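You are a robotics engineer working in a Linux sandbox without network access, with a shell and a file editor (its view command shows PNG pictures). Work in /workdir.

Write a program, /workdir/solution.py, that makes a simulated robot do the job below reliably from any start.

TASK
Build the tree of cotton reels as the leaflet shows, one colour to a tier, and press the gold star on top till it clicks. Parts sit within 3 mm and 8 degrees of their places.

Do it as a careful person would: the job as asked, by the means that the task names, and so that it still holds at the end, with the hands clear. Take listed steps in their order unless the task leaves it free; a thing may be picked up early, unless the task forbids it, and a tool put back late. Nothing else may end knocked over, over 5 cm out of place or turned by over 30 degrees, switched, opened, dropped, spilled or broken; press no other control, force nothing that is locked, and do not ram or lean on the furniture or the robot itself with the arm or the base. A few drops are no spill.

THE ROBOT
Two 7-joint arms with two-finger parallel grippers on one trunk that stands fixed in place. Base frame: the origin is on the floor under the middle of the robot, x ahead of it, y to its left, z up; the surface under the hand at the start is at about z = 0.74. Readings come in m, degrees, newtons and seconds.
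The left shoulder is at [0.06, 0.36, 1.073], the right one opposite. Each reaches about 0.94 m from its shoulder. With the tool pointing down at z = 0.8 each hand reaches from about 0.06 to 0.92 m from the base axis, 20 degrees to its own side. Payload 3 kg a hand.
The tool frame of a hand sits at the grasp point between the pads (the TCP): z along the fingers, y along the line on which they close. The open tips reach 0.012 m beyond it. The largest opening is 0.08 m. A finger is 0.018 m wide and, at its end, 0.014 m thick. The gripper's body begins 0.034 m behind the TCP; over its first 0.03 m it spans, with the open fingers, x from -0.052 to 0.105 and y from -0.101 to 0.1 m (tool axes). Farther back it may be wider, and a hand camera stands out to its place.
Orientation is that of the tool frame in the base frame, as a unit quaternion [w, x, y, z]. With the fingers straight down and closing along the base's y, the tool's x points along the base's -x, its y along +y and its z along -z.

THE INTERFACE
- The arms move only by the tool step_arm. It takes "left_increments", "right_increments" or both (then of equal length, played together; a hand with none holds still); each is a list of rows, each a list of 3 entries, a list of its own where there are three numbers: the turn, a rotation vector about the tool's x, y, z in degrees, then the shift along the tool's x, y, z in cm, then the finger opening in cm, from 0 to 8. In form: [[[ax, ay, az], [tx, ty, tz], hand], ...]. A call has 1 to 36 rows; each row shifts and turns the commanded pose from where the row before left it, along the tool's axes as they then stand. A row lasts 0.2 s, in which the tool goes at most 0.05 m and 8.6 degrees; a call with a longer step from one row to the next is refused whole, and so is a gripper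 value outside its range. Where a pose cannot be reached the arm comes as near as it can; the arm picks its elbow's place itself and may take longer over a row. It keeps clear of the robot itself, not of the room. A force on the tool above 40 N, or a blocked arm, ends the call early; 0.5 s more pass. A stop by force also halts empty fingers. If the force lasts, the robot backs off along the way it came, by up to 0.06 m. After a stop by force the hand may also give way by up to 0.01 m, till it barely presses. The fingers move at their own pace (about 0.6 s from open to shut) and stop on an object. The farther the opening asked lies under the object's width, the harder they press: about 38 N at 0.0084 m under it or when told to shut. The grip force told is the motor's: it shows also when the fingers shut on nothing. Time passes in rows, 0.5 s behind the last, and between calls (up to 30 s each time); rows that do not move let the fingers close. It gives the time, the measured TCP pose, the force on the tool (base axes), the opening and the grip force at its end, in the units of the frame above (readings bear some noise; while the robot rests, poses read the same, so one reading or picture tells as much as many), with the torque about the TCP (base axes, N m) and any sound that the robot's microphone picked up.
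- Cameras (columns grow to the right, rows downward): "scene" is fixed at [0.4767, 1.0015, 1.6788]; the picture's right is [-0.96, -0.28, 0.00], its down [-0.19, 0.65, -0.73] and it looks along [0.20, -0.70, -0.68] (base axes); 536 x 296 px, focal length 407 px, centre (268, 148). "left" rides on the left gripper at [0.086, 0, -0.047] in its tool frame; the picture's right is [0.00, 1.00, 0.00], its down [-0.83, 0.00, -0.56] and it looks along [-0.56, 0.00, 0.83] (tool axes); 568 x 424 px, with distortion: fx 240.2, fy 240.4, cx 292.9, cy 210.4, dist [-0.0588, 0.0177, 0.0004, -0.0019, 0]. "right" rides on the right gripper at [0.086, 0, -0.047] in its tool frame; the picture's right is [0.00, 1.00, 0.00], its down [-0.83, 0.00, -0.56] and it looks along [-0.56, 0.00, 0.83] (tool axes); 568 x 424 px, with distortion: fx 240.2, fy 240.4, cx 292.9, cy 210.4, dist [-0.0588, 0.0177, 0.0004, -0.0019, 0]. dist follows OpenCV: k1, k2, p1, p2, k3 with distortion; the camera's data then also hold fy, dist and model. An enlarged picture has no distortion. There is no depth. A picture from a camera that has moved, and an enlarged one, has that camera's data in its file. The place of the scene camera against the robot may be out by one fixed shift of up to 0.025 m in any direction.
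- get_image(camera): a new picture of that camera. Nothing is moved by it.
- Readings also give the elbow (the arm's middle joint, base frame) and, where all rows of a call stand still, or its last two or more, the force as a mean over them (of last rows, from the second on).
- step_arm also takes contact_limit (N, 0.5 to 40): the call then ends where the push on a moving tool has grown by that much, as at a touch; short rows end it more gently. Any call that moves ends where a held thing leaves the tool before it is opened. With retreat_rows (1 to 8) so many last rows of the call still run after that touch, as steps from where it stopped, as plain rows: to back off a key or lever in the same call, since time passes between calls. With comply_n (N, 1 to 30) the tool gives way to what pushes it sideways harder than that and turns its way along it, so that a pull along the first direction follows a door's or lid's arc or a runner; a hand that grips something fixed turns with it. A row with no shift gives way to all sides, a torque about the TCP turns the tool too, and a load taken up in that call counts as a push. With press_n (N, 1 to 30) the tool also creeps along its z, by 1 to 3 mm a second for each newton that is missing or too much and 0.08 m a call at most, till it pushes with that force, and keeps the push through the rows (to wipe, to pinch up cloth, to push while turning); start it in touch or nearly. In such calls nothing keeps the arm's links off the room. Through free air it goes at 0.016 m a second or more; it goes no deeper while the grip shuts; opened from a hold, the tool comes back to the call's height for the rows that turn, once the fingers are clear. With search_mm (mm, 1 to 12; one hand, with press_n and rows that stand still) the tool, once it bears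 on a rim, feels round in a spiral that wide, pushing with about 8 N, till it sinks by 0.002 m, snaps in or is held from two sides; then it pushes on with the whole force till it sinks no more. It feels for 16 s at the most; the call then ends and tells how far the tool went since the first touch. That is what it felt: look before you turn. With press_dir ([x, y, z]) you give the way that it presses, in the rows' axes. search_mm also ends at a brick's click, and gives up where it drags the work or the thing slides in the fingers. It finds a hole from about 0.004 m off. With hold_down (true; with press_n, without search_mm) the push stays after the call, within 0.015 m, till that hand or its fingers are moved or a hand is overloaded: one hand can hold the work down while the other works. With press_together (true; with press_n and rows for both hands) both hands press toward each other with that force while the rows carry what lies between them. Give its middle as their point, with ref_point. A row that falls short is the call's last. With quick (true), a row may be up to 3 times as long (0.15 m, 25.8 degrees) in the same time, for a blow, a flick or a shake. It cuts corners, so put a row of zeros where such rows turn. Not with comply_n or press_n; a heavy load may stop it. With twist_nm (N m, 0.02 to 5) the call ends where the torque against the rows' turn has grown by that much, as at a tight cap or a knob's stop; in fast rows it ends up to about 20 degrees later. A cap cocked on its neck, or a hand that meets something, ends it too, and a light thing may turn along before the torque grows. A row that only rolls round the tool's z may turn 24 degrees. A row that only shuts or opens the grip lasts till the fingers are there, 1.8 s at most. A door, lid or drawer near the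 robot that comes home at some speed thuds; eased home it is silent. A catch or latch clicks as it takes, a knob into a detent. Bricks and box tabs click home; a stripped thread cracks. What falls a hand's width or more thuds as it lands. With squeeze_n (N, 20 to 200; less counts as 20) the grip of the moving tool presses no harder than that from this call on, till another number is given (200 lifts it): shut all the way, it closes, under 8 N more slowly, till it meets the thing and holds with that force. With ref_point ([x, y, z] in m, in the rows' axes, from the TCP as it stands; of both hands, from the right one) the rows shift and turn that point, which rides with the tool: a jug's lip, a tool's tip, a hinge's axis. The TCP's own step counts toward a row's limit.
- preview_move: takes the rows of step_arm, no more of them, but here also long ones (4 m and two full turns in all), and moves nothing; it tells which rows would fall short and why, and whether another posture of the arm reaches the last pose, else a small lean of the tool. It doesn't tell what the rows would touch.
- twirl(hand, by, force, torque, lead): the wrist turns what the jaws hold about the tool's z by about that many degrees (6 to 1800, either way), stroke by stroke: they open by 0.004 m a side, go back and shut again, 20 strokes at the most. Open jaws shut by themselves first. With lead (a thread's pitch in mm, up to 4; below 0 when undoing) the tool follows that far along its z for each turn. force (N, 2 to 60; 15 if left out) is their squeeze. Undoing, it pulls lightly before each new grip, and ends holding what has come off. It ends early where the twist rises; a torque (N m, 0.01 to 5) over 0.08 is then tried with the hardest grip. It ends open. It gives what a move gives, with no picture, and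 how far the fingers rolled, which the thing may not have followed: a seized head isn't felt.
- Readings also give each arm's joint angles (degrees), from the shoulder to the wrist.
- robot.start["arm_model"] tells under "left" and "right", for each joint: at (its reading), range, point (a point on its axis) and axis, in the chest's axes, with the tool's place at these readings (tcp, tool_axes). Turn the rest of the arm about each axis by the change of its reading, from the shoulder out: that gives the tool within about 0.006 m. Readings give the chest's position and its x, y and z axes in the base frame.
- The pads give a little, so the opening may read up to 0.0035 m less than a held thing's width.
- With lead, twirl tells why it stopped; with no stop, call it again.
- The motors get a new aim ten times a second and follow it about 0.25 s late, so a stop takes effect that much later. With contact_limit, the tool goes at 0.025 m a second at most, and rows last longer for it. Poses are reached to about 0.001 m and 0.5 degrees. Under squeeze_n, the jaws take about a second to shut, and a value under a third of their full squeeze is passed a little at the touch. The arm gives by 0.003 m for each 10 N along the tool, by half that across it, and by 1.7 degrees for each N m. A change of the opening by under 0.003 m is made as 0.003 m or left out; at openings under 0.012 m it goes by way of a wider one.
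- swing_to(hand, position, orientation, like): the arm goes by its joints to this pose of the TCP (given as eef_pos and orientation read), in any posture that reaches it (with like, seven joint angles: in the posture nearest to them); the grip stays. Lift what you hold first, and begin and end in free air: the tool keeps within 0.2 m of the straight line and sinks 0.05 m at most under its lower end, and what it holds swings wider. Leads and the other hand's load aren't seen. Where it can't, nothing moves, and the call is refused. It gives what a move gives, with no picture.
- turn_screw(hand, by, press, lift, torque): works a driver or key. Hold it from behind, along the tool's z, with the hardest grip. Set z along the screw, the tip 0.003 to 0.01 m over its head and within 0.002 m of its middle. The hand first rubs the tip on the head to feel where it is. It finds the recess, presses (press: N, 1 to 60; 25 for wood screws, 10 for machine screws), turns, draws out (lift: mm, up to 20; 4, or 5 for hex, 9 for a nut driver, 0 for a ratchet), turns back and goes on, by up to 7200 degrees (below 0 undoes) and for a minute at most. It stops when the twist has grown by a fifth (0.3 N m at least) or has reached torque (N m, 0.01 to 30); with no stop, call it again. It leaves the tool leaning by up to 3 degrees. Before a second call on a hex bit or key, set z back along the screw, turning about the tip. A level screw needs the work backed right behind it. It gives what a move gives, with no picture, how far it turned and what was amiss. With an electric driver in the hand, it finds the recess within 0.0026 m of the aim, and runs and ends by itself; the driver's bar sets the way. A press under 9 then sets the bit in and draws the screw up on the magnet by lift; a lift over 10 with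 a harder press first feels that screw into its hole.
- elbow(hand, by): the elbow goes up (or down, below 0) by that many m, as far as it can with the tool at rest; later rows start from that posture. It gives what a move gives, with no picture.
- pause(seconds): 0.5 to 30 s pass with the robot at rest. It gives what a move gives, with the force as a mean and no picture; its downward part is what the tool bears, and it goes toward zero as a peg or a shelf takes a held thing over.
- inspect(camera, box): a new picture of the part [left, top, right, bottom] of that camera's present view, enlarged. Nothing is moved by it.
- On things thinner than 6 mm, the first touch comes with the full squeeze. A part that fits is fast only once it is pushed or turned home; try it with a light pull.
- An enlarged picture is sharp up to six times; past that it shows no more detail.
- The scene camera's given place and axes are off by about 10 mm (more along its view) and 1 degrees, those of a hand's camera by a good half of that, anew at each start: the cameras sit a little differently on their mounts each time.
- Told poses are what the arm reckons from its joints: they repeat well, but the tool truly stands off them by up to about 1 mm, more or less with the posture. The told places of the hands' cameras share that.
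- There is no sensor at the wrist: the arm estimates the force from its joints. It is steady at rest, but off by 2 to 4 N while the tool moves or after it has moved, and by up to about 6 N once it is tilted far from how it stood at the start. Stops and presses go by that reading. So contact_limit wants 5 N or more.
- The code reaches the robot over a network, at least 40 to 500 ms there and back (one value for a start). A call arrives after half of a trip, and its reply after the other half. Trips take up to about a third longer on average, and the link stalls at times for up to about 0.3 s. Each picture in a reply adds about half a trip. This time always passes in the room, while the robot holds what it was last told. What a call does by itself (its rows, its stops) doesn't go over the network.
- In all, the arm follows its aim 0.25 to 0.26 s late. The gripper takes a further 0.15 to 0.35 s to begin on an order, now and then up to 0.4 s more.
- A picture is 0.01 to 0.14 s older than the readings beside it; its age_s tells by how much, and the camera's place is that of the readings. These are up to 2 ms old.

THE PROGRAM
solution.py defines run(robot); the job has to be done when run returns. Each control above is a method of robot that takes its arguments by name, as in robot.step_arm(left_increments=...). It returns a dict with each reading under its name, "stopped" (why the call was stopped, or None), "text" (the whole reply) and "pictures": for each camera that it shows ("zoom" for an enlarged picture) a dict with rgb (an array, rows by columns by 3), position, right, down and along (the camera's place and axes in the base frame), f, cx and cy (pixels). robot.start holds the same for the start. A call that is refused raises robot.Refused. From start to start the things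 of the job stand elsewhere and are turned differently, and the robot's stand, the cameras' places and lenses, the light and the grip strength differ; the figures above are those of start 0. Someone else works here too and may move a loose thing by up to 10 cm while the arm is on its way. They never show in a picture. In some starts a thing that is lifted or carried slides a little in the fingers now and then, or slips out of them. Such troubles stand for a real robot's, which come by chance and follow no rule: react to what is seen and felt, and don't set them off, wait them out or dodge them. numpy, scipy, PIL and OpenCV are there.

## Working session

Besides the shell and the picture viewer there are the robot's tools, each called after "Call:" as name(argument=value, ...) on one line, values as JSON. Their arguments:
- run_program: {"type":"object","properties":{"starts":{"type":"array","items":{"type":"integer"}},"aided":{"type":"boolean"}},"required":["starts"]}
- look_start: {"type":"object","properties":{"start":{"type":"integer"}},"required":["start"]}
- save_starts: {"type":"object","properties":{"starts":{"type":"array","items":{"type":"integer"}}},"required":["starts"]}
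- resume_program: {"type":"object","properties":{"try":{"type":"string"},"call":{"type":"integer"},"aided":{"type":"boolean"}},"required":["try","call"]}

Start 0 reads:
clock: 0.0
left_eef_pos: [0.4437, 0.2778, 1.0556]
left_orientation: [0.0, 0.001, 1.0, 0.0]
left_force: [0.0, 0.0, 0.0]
left_wrist_torque: [0.0, 0.0, 0.0]
left_gripper_width: 0.08
left_grasp_force: 0.0
left_joint angles: [5.3, -26.5, 6.4, 147.8, 3.4, 58.6, 9.3]
left_elbow: [-0.0081, 0.357, 1.3921]
right_eef_pos: [0.5545, -0.1372, 1.0204]
right_orientation: [0.0, 0.0, 1.0, 0.0]
right_force: [0.0, 0.0, 0.0]
right_wrist_torque: [0.0, 0.0, 0.0]
right_gripper_width: 0.08
right_grasp_force: 0.1
right_joint angles: [19.7, 2.2, 4.6, 123.6, -0.2, 54.1, 24.4]
right_elbow: [0.147, -0.322, 1.3859]
chest position: [-0.0001, 0.0001, 1.0731]
chest axes: [[1.0, -0.0002, 0.0], [0.0002, 1.0, 0.0], [0.0, 0.0, 1.0]]
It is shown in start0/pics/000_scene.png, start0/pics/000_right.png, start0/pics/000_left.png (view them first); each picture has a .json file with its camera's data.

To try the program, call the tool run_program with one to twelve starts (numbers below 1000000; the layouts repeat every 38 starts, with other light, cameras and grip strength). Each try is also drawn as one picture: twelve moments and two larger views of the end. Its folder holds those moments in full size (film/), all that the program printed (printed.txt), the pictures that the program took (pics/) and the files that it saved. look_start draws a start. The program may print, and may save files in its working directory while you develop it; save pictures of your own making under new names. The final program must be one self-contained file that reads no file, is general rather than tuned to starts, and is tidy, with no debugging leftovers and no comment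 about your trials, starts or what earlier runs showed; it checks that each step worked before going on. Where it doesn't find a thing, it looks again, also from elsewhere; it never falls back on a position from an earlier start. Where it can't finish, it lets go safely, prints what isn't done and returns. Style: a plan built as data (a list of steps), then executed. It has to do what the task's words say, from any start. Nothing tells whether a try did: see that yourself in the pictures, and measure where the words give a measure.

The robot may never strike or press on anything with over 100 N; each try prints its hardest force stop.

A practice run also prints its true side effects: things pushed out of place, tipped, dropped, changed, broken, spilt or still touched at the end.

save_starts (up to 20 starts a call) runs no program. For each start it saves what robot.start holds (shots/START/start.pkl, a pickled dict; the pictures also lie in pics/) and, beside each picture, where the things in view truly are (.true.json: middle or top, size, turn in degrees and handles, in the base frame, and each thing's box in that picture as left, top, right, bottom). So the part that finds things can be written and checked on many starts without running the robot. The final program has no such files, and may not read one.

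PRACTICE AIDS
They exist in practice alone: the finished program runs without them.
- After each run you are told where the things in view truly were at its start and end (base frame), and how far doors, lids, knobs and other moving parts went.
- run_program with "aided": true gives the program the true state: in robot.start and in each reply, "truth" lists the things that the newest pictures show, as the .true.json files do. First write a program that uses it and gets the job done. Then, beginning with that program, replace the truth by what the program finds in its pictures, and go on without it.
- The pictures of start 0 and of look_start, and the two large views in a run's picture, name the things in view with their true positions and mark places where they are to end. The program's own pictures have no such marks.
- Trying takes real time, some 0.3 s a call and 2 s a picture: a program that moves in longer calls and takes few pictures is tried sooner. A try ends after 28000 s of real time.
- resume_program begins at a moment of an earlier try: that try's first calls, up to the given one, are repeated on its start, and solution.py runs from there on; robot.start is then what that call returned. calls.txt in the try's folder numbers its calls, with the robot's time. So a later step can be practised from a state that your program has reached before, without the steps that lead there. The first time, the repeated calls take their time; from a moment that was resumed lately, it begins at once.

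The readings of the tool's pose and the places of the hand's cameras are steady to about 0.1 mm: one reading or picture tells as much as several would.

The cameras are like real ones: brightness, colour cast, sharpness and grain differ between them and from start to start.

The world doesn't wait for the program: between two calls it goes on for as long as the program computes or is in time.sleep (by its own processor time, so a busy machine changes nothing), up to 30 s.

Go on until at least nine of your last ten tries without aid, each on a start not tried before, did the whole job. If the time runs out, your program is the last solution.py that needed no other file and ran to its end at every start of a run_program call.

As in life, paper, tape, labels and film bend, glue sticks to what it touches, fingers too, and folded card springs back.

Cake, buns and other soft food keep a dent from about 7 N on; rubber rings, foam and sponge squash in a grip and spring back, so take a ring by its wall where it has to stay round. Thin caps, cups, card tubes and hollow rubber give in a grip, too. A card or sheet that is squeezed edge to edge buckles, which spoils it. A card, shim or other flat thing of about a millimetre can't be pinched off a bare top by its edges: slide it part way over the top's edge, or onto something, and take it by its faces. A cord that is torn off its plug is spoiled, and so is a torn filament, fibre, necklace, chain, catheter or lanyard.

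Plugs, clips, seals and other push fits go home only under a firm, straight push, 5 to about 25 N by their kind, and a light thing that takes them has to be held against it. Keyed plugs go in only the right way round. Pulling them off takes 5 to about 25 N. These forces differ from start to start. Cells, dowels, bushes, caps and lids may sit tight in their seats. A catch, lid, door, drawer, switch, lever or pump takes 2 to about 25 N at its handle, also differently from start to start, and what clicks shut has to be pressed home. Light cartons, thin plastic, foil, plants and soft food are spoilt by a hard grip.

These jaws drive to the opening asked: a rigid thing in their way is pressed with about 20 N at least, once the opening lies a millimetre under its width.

```bash
cd /workdir; ls -laR . | head -50; cat start0/pics/*.json; nproc; free -g; python3 -c "import sys, numpy, scipy, cv2; print(sys.version, numpy.__version__, scipy.__version__, cv2.__version__)"
```

```text
.:
total 16
drwxr-xr-x  4 agent agent 4096 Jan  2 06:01 .
drwxr-xr-x 22 root  root  4096 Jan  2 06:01 ..
drwxr-xr-x  2 agent agent 4096 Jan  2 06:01 pics
drwxr-xr-x  3 agent agent 4096 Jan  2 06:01 start0

./pics:
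total 8
drwxr-xr-x 2 agent agent 4096 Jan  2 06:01 .
drwxr-xr-x 4 agent agent 4096 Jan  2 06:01 ..

./start0:
total 12
drwxr-xr-x 3 agent agent 4096 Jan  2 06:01 .
drwxr-xr-x 4 agent agent 4096 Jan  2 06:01 ..
drwxr-xr-x 2 agent agent 4096 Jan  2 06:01 pics

./start0/pics:
total 924
drwxr-xr-x 2 agent agent   4096 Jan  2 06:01 .
drwxr-xr-x 3 agent agent   4096 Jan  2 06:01 ..
-rw-r--r-- 1 agent agent    274 Jan  1  1970 000_left.json
-rw-r--r-- 1 agent agent 347378 Jan  1  1970 000_left.png
-rw-r--r-- 1 agent agent    269 Jan  1  1970 000_right.json
-rw-r--r-- 1 agent agent 304938 Jan  1  1970 000_right.png
-rw-r--r-- 1 agent agent    196 Jan  1  1970 000_scene.json
-rw-r--r-- 1 agent agent 268117 Jan  1  1970 000_scene.png
{"position": [0.3575, 0.2785, 1.1033], "right": [0.0008, 1.0, 0.0012], "down": [0.8274, -0.0014, 0.5616], "along": [0.5616, 0.0005, -0.8274], "f": 240.2, "cx": 292.9, "cy": 210.4, "fy": 240.4, "dist": [-0.0588, 0.0177, 0.0004, -0.0019, 0], "model": "radial", "age_s": 0.116}{"position": [0.4682, -0.1356, 1.0666], "right": [0.0, 1.0, 0.0016], "down": [0.827, -0.001, 0.5621], "along": [0.5621, 0.0013, -0.827], "f": 240.2, "cx": 292.9, "cy": 210.4, "fy": 240.4, "dist": [-0.0588, 0.0177, 0.0004, -0.0019, 0], "model": "radial", "age_s": 0.115}{"position": [0.4767, 1.0015, 1.6788], "right": [-0.9604, -0.2786, 0.0], "down": [-0.1898, 0.6543, -0.732], "along": [0.204, -0.703, -0.6813], "f": 406.6, "cx": 268.0, "cy": 148.0, "age_s": 0.116}2
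               total        used        free      shared  buff/cache   available
Mem:               3           0           3           0           0           3
Swap:              0           0           0
3.13.15 (main, Aug  5 2026, 12:25:43) [GCC 15.3.0] 2.3.5 1.16.1 4.12.0
```

View /workdir/start0/pics/000_scene.png

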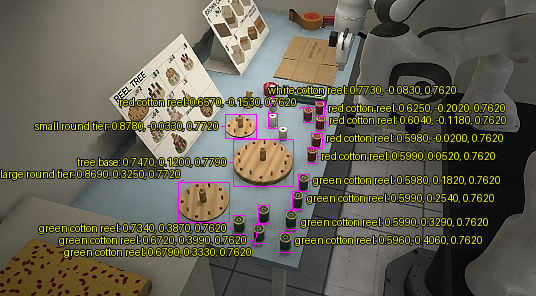

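View /workdir/start0/pics/000_right.png

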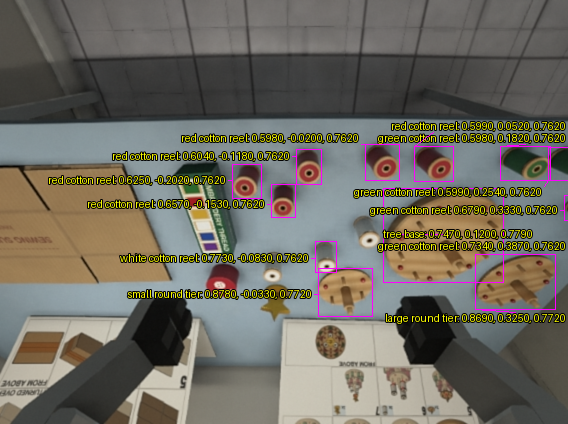

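View /workdir/start0/pics/000_left.png

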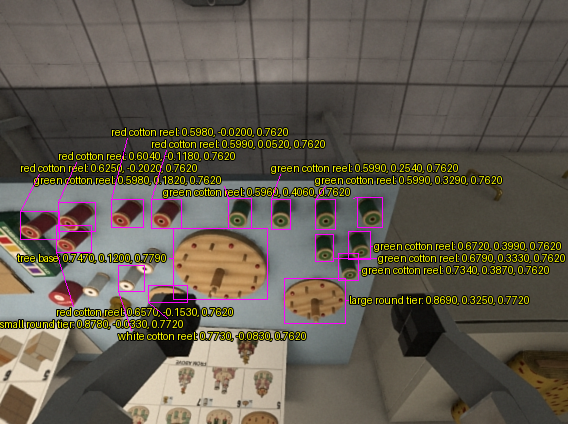

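Call:
save_starts(starts=[0,1,2,3,4,5,6,7,8,9,10,11,12,13,14,15,16,17,18,19])

```text
shots/0: start.pkl, pics/000_scene.true.json, pics/000_right.true.json, pics/000_left.true.json
shots/1: start.pkl, pics/000_scene.true.json, pics/000_right.true.json, pics/000_left.true.json
shots/2: start.pkl, pics/000_scene.true.json, pics/000_right.true.json, pics/000_left.true.json
shots/3: start.pkl, pics/000_scene.true.json, pics/000_right.true.json, pics/000_left.true.json
shots/4: start.pkl, pics/000_scene.true.json, pics/000_right.true.json, pics/000_left.true.json
shots/5: start.pkl, pics/000_scene.true.json, pics/000_right.true.json, pics/000_left.true.json
shots/6: start.pkl, pics/000_scene.true.json, pics/000_right.true.json, pics/000_left.true.json
shots/7: start.pkl, pics/000_scene.true.json, pics/000_right.true.json, pics/000_left.true.json
shots/8: start.pkl, pics/000_scene.true.json, pics/000_right.true.json, pics/000_left.true.json
shots/9: start.pkl, pics/000_scene.true.json, pics/000_right.true.json, pics/000_left.true.json
shots/10: start.pkl, pics/000_scene.true.json, pics/000_right.true.json, pics/000_left.true.json
shots/11: start.pkl, pics/000_scene.true.json, pics/000_right.true.json, pics/000_left.true.json
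shots/12: start.pkl, pics/000_scene.true.json, pics/000_right.true.json, pics/000_left.true.json
shots/13: start.pkl, pics/000_scene.true.json, pics/000_right.true.json, pics/000_left.true.json
shots/14: start.pkl, pics/000_scene.true.json, pics/000_right.true.json, pics/000_left.true.json
shots/15: start.pkl, pics/000_scene.true.json, pics/000_right.true.json, pics/000_left.true.json
shots/16: start.pkl, pics/000_scene.true.json, pics/000_right.true.json, pics/000_left.true.json
shots/17: start.pkl, pics/000_scene.true.json, pics/000_right.true.json, pics/000_left.true.json
shots/18: start.pkl, pics/000_scene.true.json, pics/000_right.true.json, pics/000_left.true.json
shots/19: start.pkl, pics/000_scene.true.json, pics/000_right.true.json, pics/000_left.true.json
```

Call:
save_starts(starts=[20,21,22,23,24,25,26,27,28,29,30,31,32,33,34,35,36,37])

```text
shots/20: start.pkl, pics/000_scene.true.json, pics/000_right.true.json, pics/000_left.true.json
shots/21: start.pkl, pics/000_scene.true.json, pics/000_right.true.json, pics/000_left.true.json
shots/22: start.pkl, pics/000_scene.true.json, pics/000_right.true.json, pics/000_left.true.json
shots/23: start.pkl, pics/000_scene.true.json, pics/000_right.true.json, pics/000_left.true.json
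shots/24: start.pkl, pics/000_scene.true.json, pics/000_right.true.json, pics/000_left.true.json
shots/25: start.pkl, pics/000_scene.true.json, pics/000_right.true.json, pics/000_left.true.json
shots/26: start.pkl, pics/000_scene.true.json, pics/000_right.true.json, pics/000_left.true.json
shots/27: start.pkl, pics/000_scene.true.json, pics/000_right.true.json, pics/000_left.true.json
shots/28: start.pkl, pics/000_scene.true.json, pics/000_right.true.json, pics/000_left.true.json
shots/29: start.pkl, pics/000_scene.true.json, pics/000_right.true.json, pics/000_left.true.json
shots/30: start.pkl, pics/000_scene.true.json, pics/000_right.true.json, pics/000_left.true.json
shots/31: start.pkl, pics/000_scene.true.json, pics/000_right.true.json, pics/000_left.true.json
shots/32: start.pkl, pics/000_scene.true.json, pics/000_right.true.json, pics/000_left.true.json
shots/33: start.pkl, pics/000_scene.true.json, pics/000_right.true.json, pics/000_left.true.json
shots/34: start.pkl, pics/000_scene.true.json, pics/000_right.true.json, pics/000_left.true.json
shots/35: start.pkl, pics/000_scene.true.json, pics/000_right.true.json, pics/000_left.true.json
shots/36: start.pkl, pics/000_scene.true.json, pics/000_right.true.json, pics/000_left.true.json
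shots/37: start.pkl, pics/000_scene.true.json, pics/000_right.true.json, pics/000_left.true.json
```

```bash
cd /workdir; ls shots/0 shots/0/pics; cat shots/0/pics/000_scene.true.json; echo; cat shots/0/pics/000_right.true.json; python3 -c "
import pickle
d=pickle.load(open('shots/0/start.pkl','rb'))
for k,v in d.items():
    if k=='pictures':
        for c,p in v.items(): print(c,{a:(b if a!='rgb' else b.shape) for a,b in p.items()})
    else: print(k,repr(v))
"
```

```text
shots/0:
pics
start.pkl

shots/0/pics:
000_left.json
000_left.png
000_left.true.json
000_right.json
000_right.png
000_right.true.json
000_scene.json
000_scene.png
000_scene.true.json
{"time_s": 0.0, "things": [{"name": "tree base", "centre": [0.747, 0.12, 0.779], "size": [0.196, 0.196, 0.079], "yaw": -90.0, "tilt": 0, "foot_top_z": [0.74, 0.819], "box": [233, 139, 293, 186]}, {"name": "green cotton reel", "centre": [0.596, 0.406, 0.762], "size": [0.032, 0.032, 0.044], "yaw": -48.0, "tilt": 0, "foot_top_z": [0.74, 0.784], "box": [279, 232, 291, 252]}, {"name": "green cotton reel", "centre": [0.599, 0.329, 0.762], "size": [0.032, 0.032, 0.044], "yaw": -31.0, "tilt": 0, "foot_top_z": [0.74, 0.784], "box": [285, 210, 297, 229]}, {"name": "green cotton reel", "centre": [0.598, 0.182, 0.762], "size": [0.032, 0.032, 0.044], "yaw": 24.0, "tilt": 0, "foot_top_z": [0.74, 0.784], "box": [298, 174, 309, 191]}, {"name": "green cotton reel", "centre": [0.672, 0.399, 0.762], "size": [0.032, 0.032, 0.044], "yaw": 56.0, "tilt": 0, "foot_top_z": [0.74, 0.784], "box": [253, 224, 265, 243]}, {"name": "green cotton reel", "centre": [0.679, 0.333, 0.762], "size": [0.032, 0.032, 0.044], "yaw": 87.0, "tilt": 0, "foot_top_z": [0.74, 0.784], "box": [258, 205, 269, 223]}, {"name": "green cotton reel", "centre": [0.599, 0.254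, 0.762], "size": [0.032, 0.032, 0.044], "yaw": 155.0, "tilt": 0, "foot_top_z": [0.74, 0.784], "box": [292, 191, 303, 209]}, {"name": "green cotton reel", "centre": [0.734, 0.387, 0.762], "size": [0.032, 0.032, 0.044], "yaw": 168.0, "tilt": 0, "foot_top_z": [0.74, 0.784], "box": [233, 215, 245, 234]}, {"name": "large round tier", "centre": [0.869, 0.325, 0.772], "size": [0.15, 0.15, 0.065], "yaw": -67.0, "tilt": 0, "foot_top_z": [0.74, 0.805], "box": [178, 182, 229, 222]}, {"name": "red cotton reel", "centre": [0.625, -0.202, 0.762], "size": [0.032, 0.032, 0.044], "yaw": -94.0, "tilt": 0, "foot_top_z": [0.74, 0.784], "box": [315, 101, 324, 116]}, {"name": "red cotton reel", "centre": [0.604, -0.118, 0.762], "size": [0.032, 0.032, 0.044], "yaw": -91.0, "tilt": 0, "foot_top_z": [0.74, 0.784], "box": [315, 116, 325, 130]}, {"name": "red cotton reel", "centre": [0.599, 0.052, 0.762], "size": [0.032, 0.032, 0.044], "yaw": -26.0, "tilt": 0, "foot_top_z": [0.74, 0.784], "box": [307, 147, 317, 163]}, {"name": "red cotton reel", "centre": [0.657, -0.153, 0.762], "size": [0.032, 0.032, 0.044], "yaw": -2.0, "tilt": 0, "foot_top_z": [0.74, 0.784], "box": [303, 107, 313, 122]}, {"name": "red cotton reel", "centre": [0.598, -0.02, 0.762], "size": [0.032, 0.032, 0.044], "yaw": 53.0, "tilt": 0, "foot_top_z": [0.74, 0.784], "box": [311, 133, 322, 148]}, {"name": "small round tier", "centre": [0.878, -0.033, 0.772], "size": [0.11, 0.11, 0.065], "yaw": -76.0, "tilt": 0, "foot_top_z": [0.74, 0.805], "box": [225, 114, 256, 138]}, {"name": "white cotton reel", "centre": [0.773, -0.083, 0.762], "size": [0.032, 0.032, 0.044], "yaw": 122.0, "tilt": 0, "foot_top_z": [0.74, 0.784], "box": [268, 113, 277, 128]}]}
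{"time_s": 0.0, "things": [{"name": "tree base", "centre": [0.747, 0.12, 0.779], "size": [0.196, 0.196, 0.079], "yaw": -90.0, "tilt": 0, "foot_top_z": [0.74, 0.819], "box": [383, 188, 503, 282]}, {"name": "green cotton reel", "centre": [0.596, 0.406, 0.762], "size": [0.032, 0.032, 0.044], "yaw": -48.0, "tilt": 0, "foot_top_z": [0.74, 0.784]}, {"name": "green cotton reel", "centre": [0.599, 0.329, 0.762], "size": [0.032, 0.032, 0.044], "yaw": -31.0, "tilt": 0, "foot_top_z": [0.74, 0.784]}, {"name": "green cotton reel", "centre": [0.598, 0.182, 0.762], "size": [0.032, 0.032, 0.044], "yaw": 24.0, "tilt": 0, "foot_top_z": [0.74, 0.784], "box": [500, 146, 550, 180]}, {"name": "green cotton reel", "centre": [0.672, 0.399, 0.762], "size": [0.032, 0.032, 0.044], "yaw": 56.0, "tilt": 0, "foot_top_z": [0.74, 0.784]}, {"name": "green cotton reel", "centre": [0.679, 0.333, 0.762], "size": [0.032, 0.032, 0.044], "yaw": 87.0, "tilt": 0, "foot_top_z": [0.74, 0.784], "box": [564, 195, 584, 220]}, {"name": "green cotton reel", "centre": [0.599, 0.254, 0.762], "size": [0.032, 0.032, 0.044], "yaw": 155.0, "tilt": 0, "foot_top_z": [0.74, 0.784], "box": [548, 147, 584, 180]}, {"name": "green cotton reel", "centre": [0.734, 0.387, 0.762], "size": [0.032, 0.032, 0.044], "yaw": 168.0, "tilt": 0, "foot_top_z": [0.74, 0.784], "box": [573, 224, 584, 240]}, {"name": "large round tier", "centre": [0.869, 0.325, 0.772], "size": [0.15, 0.15, 0.065], "yaw": -67.0, "tilt": 0, "foot_top_z": [0.74, 0.805], "box": [475, 254, 555, 309]}, {"name": "red cotton reel", "centre": [0.625, -0.202, 0.762], "size": [0.032, 0.032, 0.044], "yaw": -94.0, "tilt": 0, "foot_top_z": [0.74, 0.784], "box": [232, 164, 261, 198]}, {"name": "red cotton reel", "centre": [0.604, -0.118, 0.762], "size": [0.032, 0.032, 0.044], "yaw":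 -91.0, "tilt": 0, "foot_top_z": [0.74, 0.784], "box": [296, 149, 321, 184]}, {"name": "red cotton reel", "centre": [0.599, 0.052, 0.762], "size": [0.032, 0.032, 0.044], "yaw": -26.0, "tilt": 0, "foot_top_z": [0.74, 0.784], "box": [414, 146, 453, 181]}, {"name": "red cotton reel", "centre": [0.657, -0.153, 0.762], "size": [0.032, 0.032, 0.044], "yaw": -2.0, "tilt": 0, "foot_top_z": [0.74, 0.784], "box": [271, 184, 295, 217]}, {"name": "red cotton reel", "centre": [0.598, -0.02, 0.762], "size": [0.032, 0.032, 0.044], "yaw": 53.0, "tilt": 0, "foot_top_z": [0.74, 0.784], "box": [365, 144, 399, 180]}, {"name": "small round tier", "centre": [0.878, -0.033, 0.772], "size": [0.11, 0.11, 0.065], "yaw": -76.0, "tilt": 0, "foot_top_z": [0.74, 0.805], "box": [318, 268, 372, 316]}, {"name": "white cotton reel", "centre": [0.773, -0.083, 0.762], "size": [0.032, 0.032, 0.044], "yaw": 122.0, "tilt": 0, "foot_top_z": [0.74, 0.784], "box": [315, 241, 336, 272]}]}stopped None
text 'clock: 0.0\nleft_eef_pos: [0.4437, 0.2778, 1.0556]\nleft_orientation: [0.0, 0.001, 1.0, 0.0]\nleft_force: [0.0, 0.0, 0.0]\nleft_wrist_torque: [0.0, 0.0, 0.0]\nleft_gripper_width: 0.08\nleft_grasp_force: 0.0\nleft_joint angles: [5.3, -26.5, 6.4, 147.8, 3.4, 58.6, 9.3]\nleft_elbow: [-0.0081, 0.357, 1.3921]\nright_eef_pos: [0.5545, -0.1372, 1.0204]\nright_orientation: [0.0, 0.0, 1.0, 0.0]\nright_force: [0.0, 0.0, 0.0]\nright_wrist_torque: [0.0, 0.0, 0.0]\nright_gripper_width: 0.08\nright_grasp_force: 0.1\nright_joint angles: [19.7, 2.2, 4.6, 123.6, -0.2, 54.1, 24.4]\nright_elbow: [0.147, -0.322, 1.3859]\nchest position: [-0.0001, 0.0001, 1.0731]\nchest axes: [[1.0, -0.0002, 0.0], [0.0002, 1.0, 0.0], [0.0, 0.0, 1.0]]'
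clock 0.0
left_eef_pos [0.4437, 0.2778, 1.0556]
left_orientation [0.0, 0.001, 1.0, 0.0]
left_force [0.0, 0.0, 0.0]
left_wrist_torque [0.0, 0.0, 0.0]
left_gripper_width 0.08
left_grasp_force 0.0
left_joint angles [5.3, -26.5, 6.4, 147.8, 3.4, 58.6, 9.3]
left_elbow [-0.0081, 0.357, 1.3921]
right_eef_pos [0.5545, -0.1372, 1.0204]
right_orientation [0.0, 0.0, 1.0, 0.0]
right_force [0.0, 0.0, 0.0]
right_wrist_torque [0.0, 0.0, 0.0]
right_gripper_width 0.08
right_grasp_force 0.1
right_joint angles [19.7, 2.2, 4.6, 123.6, -0.2, 54.1, 24.4]
right_elbow [0.147, -0.322, 1.3859]
chest position [-0.0001, 0.0001, 1.0731]
chest axes [[1.0, -0.0002, 0.0], [0.0002, 1.0, 0.0], [0.0, 0.0, 1.0]]
scene {'position': array([0.4767, 1.0015, 1.6788]), 'right': array([-0.9604, -0.2786,  0.    ]), 'down': array([-0.1898,  0.6543, -0.732 ]), 'along': array([ 0.204 , -0.703 , -0.6813]), 'f': 406.6, 'cx': 268.0, 'cy': 148.0, 'age_s': 0.116, 'rgb': (296, 536, 3)}
right {'position': array([ 0.4682, -0.1356,  1.0666]), 'right': array([0.    , 1.    , 0.0016]), 'down': array([ 0.827 , -0.001 ,  0.5621]), 'along': array([ 0.5621,  0.0013, -0.827 ]), 'f': 240.2, 'cx': 292.9, 'cy': 210.4, 'fy': 240.4, 'dist': array([-0.0588,  0.0177,  0.0004, -0.0019,  0.    ]), 'model': 'radial', 'age_s': 0.115, 'rgb': (424, 568, 3)}
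left {'position': array([0.3575, 0.2785, 1.1033]), 'right': array([8.0e-04, 1.0e+00, 1.2e-03]), 'down': array([ 0.8274, -0.0014,  0.5616]), 'along': array([ 5.616e-01,  5.000e-04, -8.274e-01]), 'f': 240.2, 'cx': 292.9, 'cy': 210.4, 'fy': 240.4, 'dist': array([-0.0588,  0.0177,  0.0004, -0.0019,  0.    ]), 'model': 'radial', 'age_s': 0.116, 'rgb': (424, 568, 3)}
arm_model {'left': {'at': [5.34, -26.49, 6.42, 147.76, 3.37, 58.65, 9.29], 'range': [[-164.0, 164.0], [-99.0, 99.0], [-164.0, 164.0], [6.0, 174.0], [-164.0, 164.0], [-33.0, 179.0], [-209.0, 119.0]], 'point': [[0.06, 0.36, 0.0], [0.06, 0.36, 0.0], [-0.0803, 0.3731, 0.2828], [-0.0081, 0.3571, 0.3194], [0.3569, 0.2921, 0.1898], [0.3569, 0.2921, 0.1898], [0.4437, 0.2778, 0.0828]], 'axis': [[0.0, 0.0, -1.0], [0.093, 0.9957, 0.0], [0.4441, -0.0415, -0.895], [0.1921, 0.9801, 0.0499], [-0.8425, 0.1387, 0.5206], [0.1623, 0.9868, -0.0003], [0.0003, 0.0002, 1.0]], 'slides': [False, False, False, False, False, False, False], 'tcp': [0.4437, 0.2778, -0.0172], 'tool_axes': [[-1.0, 0.0009, 0.0003], [0.0009, 1.0, -0.0002], [-0.0003, -0.0002, -1.0]]}, 'right': {'at': [19.67, 2.24, 4.64, 123.62, -0.21, 54.13, 24.41], 'range': [[-164.0, 164.0], [-99.0, 99.0], [-164.0, 164.0], [6.0, 174.0], [-164.0, 164.0], [-33.0, 179.0], [-209.0, 119.0]], 'point': [[0.06, -0.36, 0.0], [0.06, -0.36, 0.0], [0.0716, -0.3558, 0.3158], [0.1468, -0.3219, 0.3125], [0.4742, -0.1734, 0.1545], [0.4742, -0.1734, 0.1545], [0.5544, -0.137, 0.0475]], 'axis': [[0.0, 0.0, 1.0], [-0.3366, 0.9416, 0.0], [0.0368, 0.0132, 0.9992], [-0.4116, 0.9113, 0.0032], [0.7379, 0.3353, -0.5857], [-0.4136, 0.9105, 0.0002], [0.0002, 0.0003, -1.0]], 'slides': [False, False, False, False, False, False, False], 'tcp': [0.5544, -0.137, -0.0525], 'tool_axes': [[-1.0, -0.0002, -0.0002],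 [-0.0002, 1.0, 0.0003], [0.0002, 0.0003, -1.0]]}}
```

```bash
cd /workdir; cat > mont.py <<'E'
import sys,cv2,numpy as np
def mont(files,out,cols,scale=1):
    ims=[cv2.imread(f) if isinstance(f,str) else f for f in files]
    ims=[cv2.resize(i,None,fx=scale,fy=scale,interpolation=cv2.INTER_CUBIC) if scale!=1 else i for i in ims]
    h=max(i.shape[0] for i in ims);w=max(i.shape[1] for i in ims)
    rows=(len(ims)+cols-1)//cols
    M=np.zeros((h*rows,w*cols,3),np.uint8)
    for k,i in enumerate(ims):
        M[k//cols*h:k//cols*h+i.shape[0],k%cols*w:k%cols*w+i.shape[1]]=i
    cv2.imwrite(out,M)
if __name__=='__main__':
    mont(sys.argv[4:],sys.argv[1],int(sys.argv[2]),float(sys.argv[3]))
E
mkdir -p v; python3 mont.py v/a.png 3 1 shots/{0,1,2,3,4,5,6,7,8,9,10,11}/pics/000_scene.png; python3 mont.py v/b.png 1 3 shots/0/pics/000_scene.png
python3 - <<'E'
import json,collections
for s in range(38):
    th={}
    for c in ['scene','left','right']:
        for t in json.load(open(f'shots/{s}/pics/000_{c}.true.json'))['things']:
            th[(t['name'],tuple(t['centre']))]=t
    cnt=collections.Counter(k[0] for k in th)
    print(s,dict(cnt))
    print('    ',[(t['name'],t['centre'],t['size'],t['yaw']) for t in th.values() if 'reel' not in t['name']])
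E
```

```text
0 {'tree base': 1, 'green cotton reel': 7, 'large round tier': 1, 'red cotton reel': 5, 'small round tier': 1, 'white cotton reel': 1}
     [('tree base', [0.747, 0.12, 0.779], [0.196, 0.196, 0.079], -90.0), ('large round tier', [0.869, 0.325, 0.772], [0.15, 0.15, 0.065], -67.0), ('small round tier', [0.878, -0.033, 0.772], [0.11, 0.11, 0.065], -76.0)]
1 {'tree base': 1, 'green cotton reel': 7, 'large round tier': 1, 'red cotton reel': 5, 'small round tier': 1, 'white cotton reel': 1}
     [('tree base', [0.747, 0.12, 0.779], [0.196, 0.196, 0.079], -90.0), ('large round tier', [0.849, 0.316, 0.772], [0.15, 0.15, 0.065], -75.0), ('small round tier', [0.865, -0.035, 0.772], [0.11, 0.11, 0.065], -70.0)]
2 {'tree base': 1, 'green cotton reel': 7, 'large round tier': 1, 'red cotton reel': 5, 'small round tier': 1, 'white cotton reel': 1}
     [('tree base', [0.747, 0.12, 0.779], [0.196, 0.196, 0.079], -90.0), ('large round tier', [0.855, 0.318, 0.772], [0.15, 0.15, 0.065], -73.0), ('small round tier', [0.865, -0.035, 0.772], [0.11, 0.11, 0.065], -70.0)]
3 {'tree base': 1, 'green cotton reel': 7, 'large round tier': 1, 'red cotton reel': 5, 'small round tier': 1, 'white cotton reel': 1}
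     [('tree base', [0.747, 0.12, 0.779], [0.196, 0.196, 0.079], -90.0), ('large round tier', [0.854, 0.33, 0.772], [0.15, 0.15, 0.065], -73.0), ('small round tier', [0.865, -0.035, 0.772], [0.11, 0.11, 0.065], -70.0)]
4 {'tree base': 1, 'green cotton reel': 7, 'large round tier': 1, 'red cotton reel': 5, 'small round tier': 1, 'white cotton reel': 1}
     [('tree base', [0.747, 0.12, 0.779], [0.196, 0.196, 0.079], -90.0), ('large round tier', [0.839, 0.33, 0.772], [0.15, 0.15, 0.065], -81.0), ('small round tier', [0.881, -0.035, 0.772], [0.11, 0.11, 0.065], -75.0)]
5 {'tree base': 1, 'green cotton reel': 7, 'large round tier': 1, 'red cotton reel': 5, 'small round tier': 1, 'white cotton reel': 1}
     [('tree base', [0.747, 0.12, 0.779], [0.196, 0.196, 0.079], -90.0), ('large round tier', [0.866, 0.334, 0.772], [0.15, 0.15, 0.065], -65.0), ('small round tier', [0.865, -0.035, 0.772], [0.11, 0.11, 0.065], -70.0)]
6 {'tree base': 1, 'green cotton reel': 7, 'large round tier': 1, 'red cotton reel': 5, 'small round tier': 1, 'white cotton reel': 1}
     [('tree base', [0.747, 0.12, 0.779], [0.196, 0.196, 0.079], -90.0), ('large round tier', [0.843, 0.311, 0.772], [0.15, 0.15, 0.065], -80.0), ('small round tier', [0.865, -0.035, 0.772], [0.11, 0.11, 0.065], -70.0)]
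7 {'tree base': 1, 'green cotton reel': 7, 'large round tier': 1, 'red cotton reel': 5, 'small round tier': 1, 'white cotton reel': 1}
     [('tree base', [0.747, 0.12, 0.779], [0.196, 0.196, 0.079], -90.0), ('large round tier', [0.866, 0.32, 0.772], [0.15, 0.15, 0.065], -73.0), ('small round tier', [0.857, -0.036, 0.772], [0.11, 0.11, 0.065], -70.0)]
8 {'tree base': 1, 'green cotton reel': 7, 'large round tier': 1, 'red cotton reel': 5, 'small round tier': 1, 'white cotton reel': 1}
     [('tree base', [0.747, 0.12, 0.779], [0.196, 0.196, 0.079], -90.0), ('large round tier', [0.846, 0.329, 0.772], [0.15, 0.15, 0.065], -74.0), ('small round tier', [0.88, -0.038, 0.772], [0.11, 0.11, 0.065], -75.0)]
9 {'tree base': 1, 'green cotton reel': 7, 'large round tier': 1, 'red cotton reel': 5, 'small round tier': 1, 'white cotton reel': 1}
     [('tree base', [0.747, 0.12, 0.779], [0.196, 0.196, 0.079], -90.0), ('large round tier', [0.853, 0.317, 0.772], [0.15, 0.15, 0.065], -72.0), ('small round tier', [0.881, -0.036, 0.772], [0.11, 0.11, 0.065], -70.0)]
10 {'tree base': 1, 'green cotton reel': 7, 'large round tier': 1, 'red cotton reel': 5, 'small round tier': 1, 'white cotton reel': 1}
     [('tree base', [0.747, 0.12, 0.779], [0.196, 0.196, 0.079], -90.0), ('large round tier', [0.86, 0.316, 0.772], [0.15, 0.15, 0.065], -79.0), ('small round tier', [0.865, -0.035, 0.772], [0.11, 0.11, 0.065], -70.0)]
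11 {'tree base': 1, 'green cotton reel': 7, 'large round tier': 1, 'red cotton reel': 5, 'small round tier': 1, 'white cotton reel': 1}
     [('tree base', [0.747, 0.12, 0.779], [0.196, 0.196, 0.079], -90.0), ('large round tier', [0.849, 0.315, 0.772], [0.15, 0.15, 0.065], -70.0), ('small round tier', [0.865, -0.035, 0.772], [0.11, 0.11, 0.065], -70.0)]
12 {'tree base': 1, 'green cotton reel': 7, 'large round tier': 1, 'red cotton reel': 5, 'small round tier': 1, 'white cotton reel': 1}
     [('tree base', [0.747, 0.12, 0.779], [0.196, 0.196, 0.079], -90.0), ('large round tier', [0.849, 0.315, 0.772], [0.15, 0.15, 0.065], -70.0), ('small round tier', [0.865, -0.035, 0.772], [0.11, 0.11, 0.065], -70.0)]
13 {'tree base': 1, 'green cotton reel': 7, 'large round tier': 1, 'red cotton reel': 5, 'small round tier': 1, 'white cotton reel': 1}
     [('tree base', [0.747, 0.12, 0.779], [0.196, 0.196, 0.079], -90.0), ('large round tier', [0.856, 0.321, 0.772], [0.15, 0.15, 0.065], -75.0), ('small round tier', [0.879, -0.038, 0.772], [0.11, 0.11, 0.065], -86.0)]
14 {'tree base': 1, 'green cotton reel': 7, 'large round tier': 1, 'red cotton reel': 5, 'small round tier': 1, 'white cotton reel': 1}
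     [('tree base', [0.747, 0.12, 0.779], [0.196, 0.196, 0.079], -90.0), ('large round tier', [0.849, 0.315, 0.772], [0.15, 0.15, 0.065], -70.0), ('small round tier', [0.863, -0.038, 0.772], [0.11, 0.11, 0.065], -76.0)]
15 {'tree base': 1, 'green cotton reel': 7, 'large round tier': 1, 'red cotton reel': 5, 'small round tier': 1, 'white cotton reel': 1}
     [('tree base', [0.747, 0.12, 0.779], [0.196, 0.196, 0.079], -90.0), ('large round tier', [0.871, 0.319, 0.772], [0.15, 0.15, 0.065], -72.0), ('small round tier', [0.857, -0.037, 0.772], [0.11, 0.11, 0.065], -92.0)]
16 {'tree base': 1, 'green cotton reel': 7, 'large round tier': 1, 'red cotton reel': 5, 'small round tier': 1, 'white cotton reel': 1}
     [('tree base', [0.747, 0.12, 0.779], [0.196, 0.196, 0.079], -90.0), ('large round tier', [0.841, 0.312, 0.772], [0.15, 0.15, 0.065], -90.0), ('small round tier', [0.865, -0.035, 0.772], [0.11, 0.11, 0.065], -70.0)]
17 {'tree base': 1, 'green cotton reel': 7, 'large round tier': 1, 'red cotton reel': 5, 'small round tier': 1, 'white cotton reel': 1}
     [('tree base', [0.747, 0.12, 0.779], [0.196, 0.196, 0.079], -90.0), ('large round tier', [0.866, 0.316, 0.772], [0.15, 0.15, 0.065], -78.0), ('small round tier', [0.883, -0.034, 0.772], [0.11, 0.11, 0.065], -73.0)]
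18 {'tree base': 1, 'green cotton reel': 7, 'large round tier': 1, 'red cotton reel': 5, 'small round tier': 1, 'white cotton reel': 1}
     [('tree base', [0.747, 0.12, 0.779], [0.196, 0.196, 0.079], -90.0), ('large round tier', [0.848, 0.331, 0.772], [0.15, 0.15, 0.065], -71.0), ('small round tier', [0.865, -0.035, 0.772], [0.11, 0.11, 0.065], -70.0)]
19 {'tree base': 1, 'green cotton reel': 7, 'large round tier': 1, 'red cotton reel': 5, 'small round tier': 1, 'white cotton reel': 1}
     [('tree base', [0.747, 0.12, 0.779], [0.196, 0.196, 0.079], -90.0), ('large round tier', [0.849, 0.315, 0.772], [0.15, 0.15, 0.065], -70.0), ('small round tier', [0.865, -0.044, 0.772], [0.11, 0.11, 0.065], -83.0)]
20 {'tree base': 1, 'green cotton reel': 7, 'large round tier': 1, 'red cotton reel': 5, 'small round tier': 1, 'white cotton reel': 1}
     [('tree base', [0.747, 0.12, 0.779], [0.196, 0.196, 0.079], -90.0), ('large round tier', [0.854, 0.315, 0.772], [0.15, 0.15, 0.065], -77.0), ('small round tier', [0.899, -0.04, 0.772], [0.11, 0.11, 0.065], -89.0)]
21 {'tree base': 1, 'green cotton reel': 7, 'large round tier': 1, 'red cotton reel': 5, 'small round tier': 1, 'white cotton reel': 1}
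     [('tree base', [0.747, 0.12, 0.779], [0.196, 0.196, 0.079], -90.0), ('large round tier', [0.871, 0.339, 0.772], [0.15, 0.15, 0.065], -68.0), ('small round tier', [0.881, -0.032, 0.772], [0.11, 0.11, 0.065], -82.0)]
22 {'tree base': 1, 'green cotton reel': 7, 'large round tier': 1, 'red cotton reel': 5, 'small round tier': 1, 'white cotton reel': 1}
     [('tree base', [0.747, 0.12, 0.779], [0.196, 0.196, 0.079], -90.0), ('large round tier', [0.855, 0.328, 0.772], [0.15, 0.15, 0.065], -75.0), ('small round tier', [0.897, -0.04, 0.772], [0.11, 0.11, 0.065], -81.0)]
23 {'tree base': 1, 'green cotton reel': 7, 'large round tier': 1, 'red cotton reel': 5, 'small round tier': 1, 'white cotton reel': 1}
     [('tree base', [0.747, 0.12, 0.779], [0.196, 0.196, 0.079], -90.0), ('large round tier', [0.857, 0.325, 0.772], [0.15, 0.15, 0.065], -78.0), ('small round tier', [0.865, -0.035, 0.772], [0.11, 0.11, 0.065], -70.0)]
24 {'tree base': 1, 'green cotton reel': 7, 'large round tier': 1, 'red cotton reel': 5, 'small round tier': 1, 'white cotton reel': 1}
     [('tree base', [0.747, 0.12, 0.779], [0.196, 0.196, 0.079], -90.0), ('large round tier', [0.864, 0.33, 0.772], [0.15, 0.15, 0.065], -73.0), ('small round tier', [0.853, -0.038, 0.772], [0.11, 0.11, 0.065], -96.0)]
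25 {'tree base': 1, 'green cotton reel': 7, 'large round tier': 1, 'red cotton reel': 5, 'small round tier': 1, 'white cotton reel': 1}
     [('tree base', [0.747, 0.12, 0.779], [0.196, 0.196, 0.079], -90.0), ('large round tier', [0.849, 0.315, 0.772], [0.15, 0.15, 0.065], -70.0), ('small round tier', [0.889, -0.037, 0.772], [0.11, 0.11, 0.065], -72.0)]
26 {'tree base': 1, 'green cotton reel': 7, 'large round tier': 1, 'red cotton reel': 5, 'small round tier': 1, 'white cotton reel': 1}
     [('tree base', [0.747, 0.12, 0.779], [0.196, 0.196, 0.079], -90.0), ('large round tier', [0.854, 0.318, 0.772], [0.15, 0.15, 0.065], -75.0), ('small round tier', [0.865, -0.035, 0.772], [0.11, 0.11, 0.065], -70.0)]
27 {'tree base': 1, 'green cotton reel': 7, 'large round tier': 1, 'red cotton reel': 5, 'small round tier': 1, 'white cotton reel': 1}
     [('tree base', [0.747, 0.12, 0.779], [0.196, 0.196, 0.079], -90.0), ('large round tier', [0.849, 0.315, 0.772], [0.15, 0.15, 0.065], -70.0), ('small round tier', [0.855, -0.037, 0.772], [0.11, 0.11, 0.065], -70.0)]
28 {'tree base': 1, 'green cotton reel': 7, 'large round tier': 1, 'red cotton reel': 5, 'small round tier': 1, 'white cotton reel': 1}
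     [('tree base', [0.747, 0.12, 0.779], [0.196, 0.196, 0.079], -90.0), ('large round tier', [0.845, 0.312, 0.772], [0.15, 0.15, 0.065], -82.0), ('small round tier', [0.865, -0.035, 0.772], [0.11, 0.11, 0.065], -70.0)]
29 {'tree base': 1, 'green cotton reel': 7, 'large round tier': 1, 'red cotton reel': 5, 'small round tier': 1, 'white cotton reel': 1}
     [('tree base', [0.747, 0.12, 0.779], [0.196, 0.196, 0.079], -90.0), ('large round tier', [0.868, 0.301, 0.772], [0.15, 0.15, 0.065], -93.0), ('small round tier', [0.889, -0.042, 0.772], [0.11, 0.11, 0.065], -80.0)]
30 {'tree base': 1, 'green cotton reel': 7, 'large round tier': 1, 'red cotton reel': 5, 'small round tier': 1, 'white cotton reel': 1}
     [('tree base', [0.747, 0.12, 0.779], [0.196, 0.196, 0.079], -90.0), ('large round tier', [0.845, 0.309, 0.772], [0.15, 0.15, 0.065], -78.0), ('small round tier', [0.877, -0.032, 0.772], [0.11, 0.11, 0.065], -75.0)]
31 {'tree base': 1, 'green cotton reel': 7, 'large round tier': 1, 'red cotton reel': 5, 'small round tier': 1, 'white cotton reel': 1}
     [('tree base', [0.747, 0.12, 0.779], [0.196, 0.196, 0.079], -90.0), ('large round tier', [0.897, 0.337, 0.772], [0.15, 0.15, 0.065], -72.0), ('small round tier', [0.877, -0.038, 0.772], [0.11, 0.11, 0.065], -74.0)]
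32 {'tree base': 1, 'green cotton reel': 7, 'large round tier': 1, 'red cotton reel': 5, 'small round tier': 1, 'white cotton reel': 1}
     [('tree base', [0.747, 0.12, 0.779], [0.196, 0.196, 0.079], -90.0), ('large round tier', [0.876, 0.319, 0.772], [0.15, 0.15, 0.065], -66.0), ('small round tier', [0.865, -0.035, 0.772], [0.11, 0.11, 0.065], -70.0)]
33 {'tree base': 1, 'green cotton reel': 7, 'large round tier': 1, 'red cotton reel': 5, 'small round tier': 1, 'white cotton reel': 1}
     [('tree base', [0.747, 0.12, 0.779], [0.196, 0.196, 0.079], -90.0), ('large round tier', [0.868, 0.328, 0.772], [0.15, 0.15, 0.065], -66.0), ('small round tier', [0.865, -0.035, 0.772], [0.11, 0.11, 0.065], -70.0)]
34 {'tree base': 1, 'green cotton reel': 7, 'large round tier': 1, 'red cotton reel': 5, 'small round tier': 1, 'white cotton reel': 1}
     [('tree base', [0.747, 0.12, 0.779], [0.196, 0.196, 0.079], -90.0), ('large round tier', [0.849, 0.315, 0.772], [0.15, 0.15, 0.065], -70.0), ('small round tier', [0.865, -0.035, 0.772], [0.11, 0.11, 0.065], -70.0)]
35 {'tree base': 1, 'green cotton reel': 7, 'large round tier': 1, 'red cotton reel': 5, 'small round tier': 1, 'white cotton reel': 1}
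     [('tree base', [0.747, 0.12, 0.779], [0.196, 0.196, 0.079], -90.0), ('large round tier', [0.854, 0.332, 0.772], [0.15, 0.15, 0.065], -78.0), ('small round tier', [0.865, -0.035, 0.772], [0.11, 0.11, 0.065], -70.0)]
36 {'tree base': 1, 'green cotton reel': 7, 'large round tier': 1, 'red cotton reel': 5, 'small round tier': 1, 'white cotton reel': 1}
     [('tree base', [0.747, 0.12, 0.779], [0.196, 0.196, 0.079], -90.0), ('large round tier', [0.859, 0.324, 0.772], [0.15, 0.15, 0.065], -72.0), ('small round tier', [0.865, -0.035, 0.772], [0.11, 0.11, 0.065], -70.0)]
37 {'tree base': 1, 'green cotton reel': 7, 'large round tier': 1, 'red cotton reel': 5, 'small round tier': 1, 'white cotton reel': 1}
     [('tree base', [0.747, 0.12, 0.779], [0.196, 0.196, 0.079], -90.0), ('large round tier', [0.849, 0.321, 0.772], [0.15, 0.15, 0.065], -80.0), ('small round tier', [0.887, -0.038, 0.772], [0.11, 0.11, 0.065], -82.0)]
```

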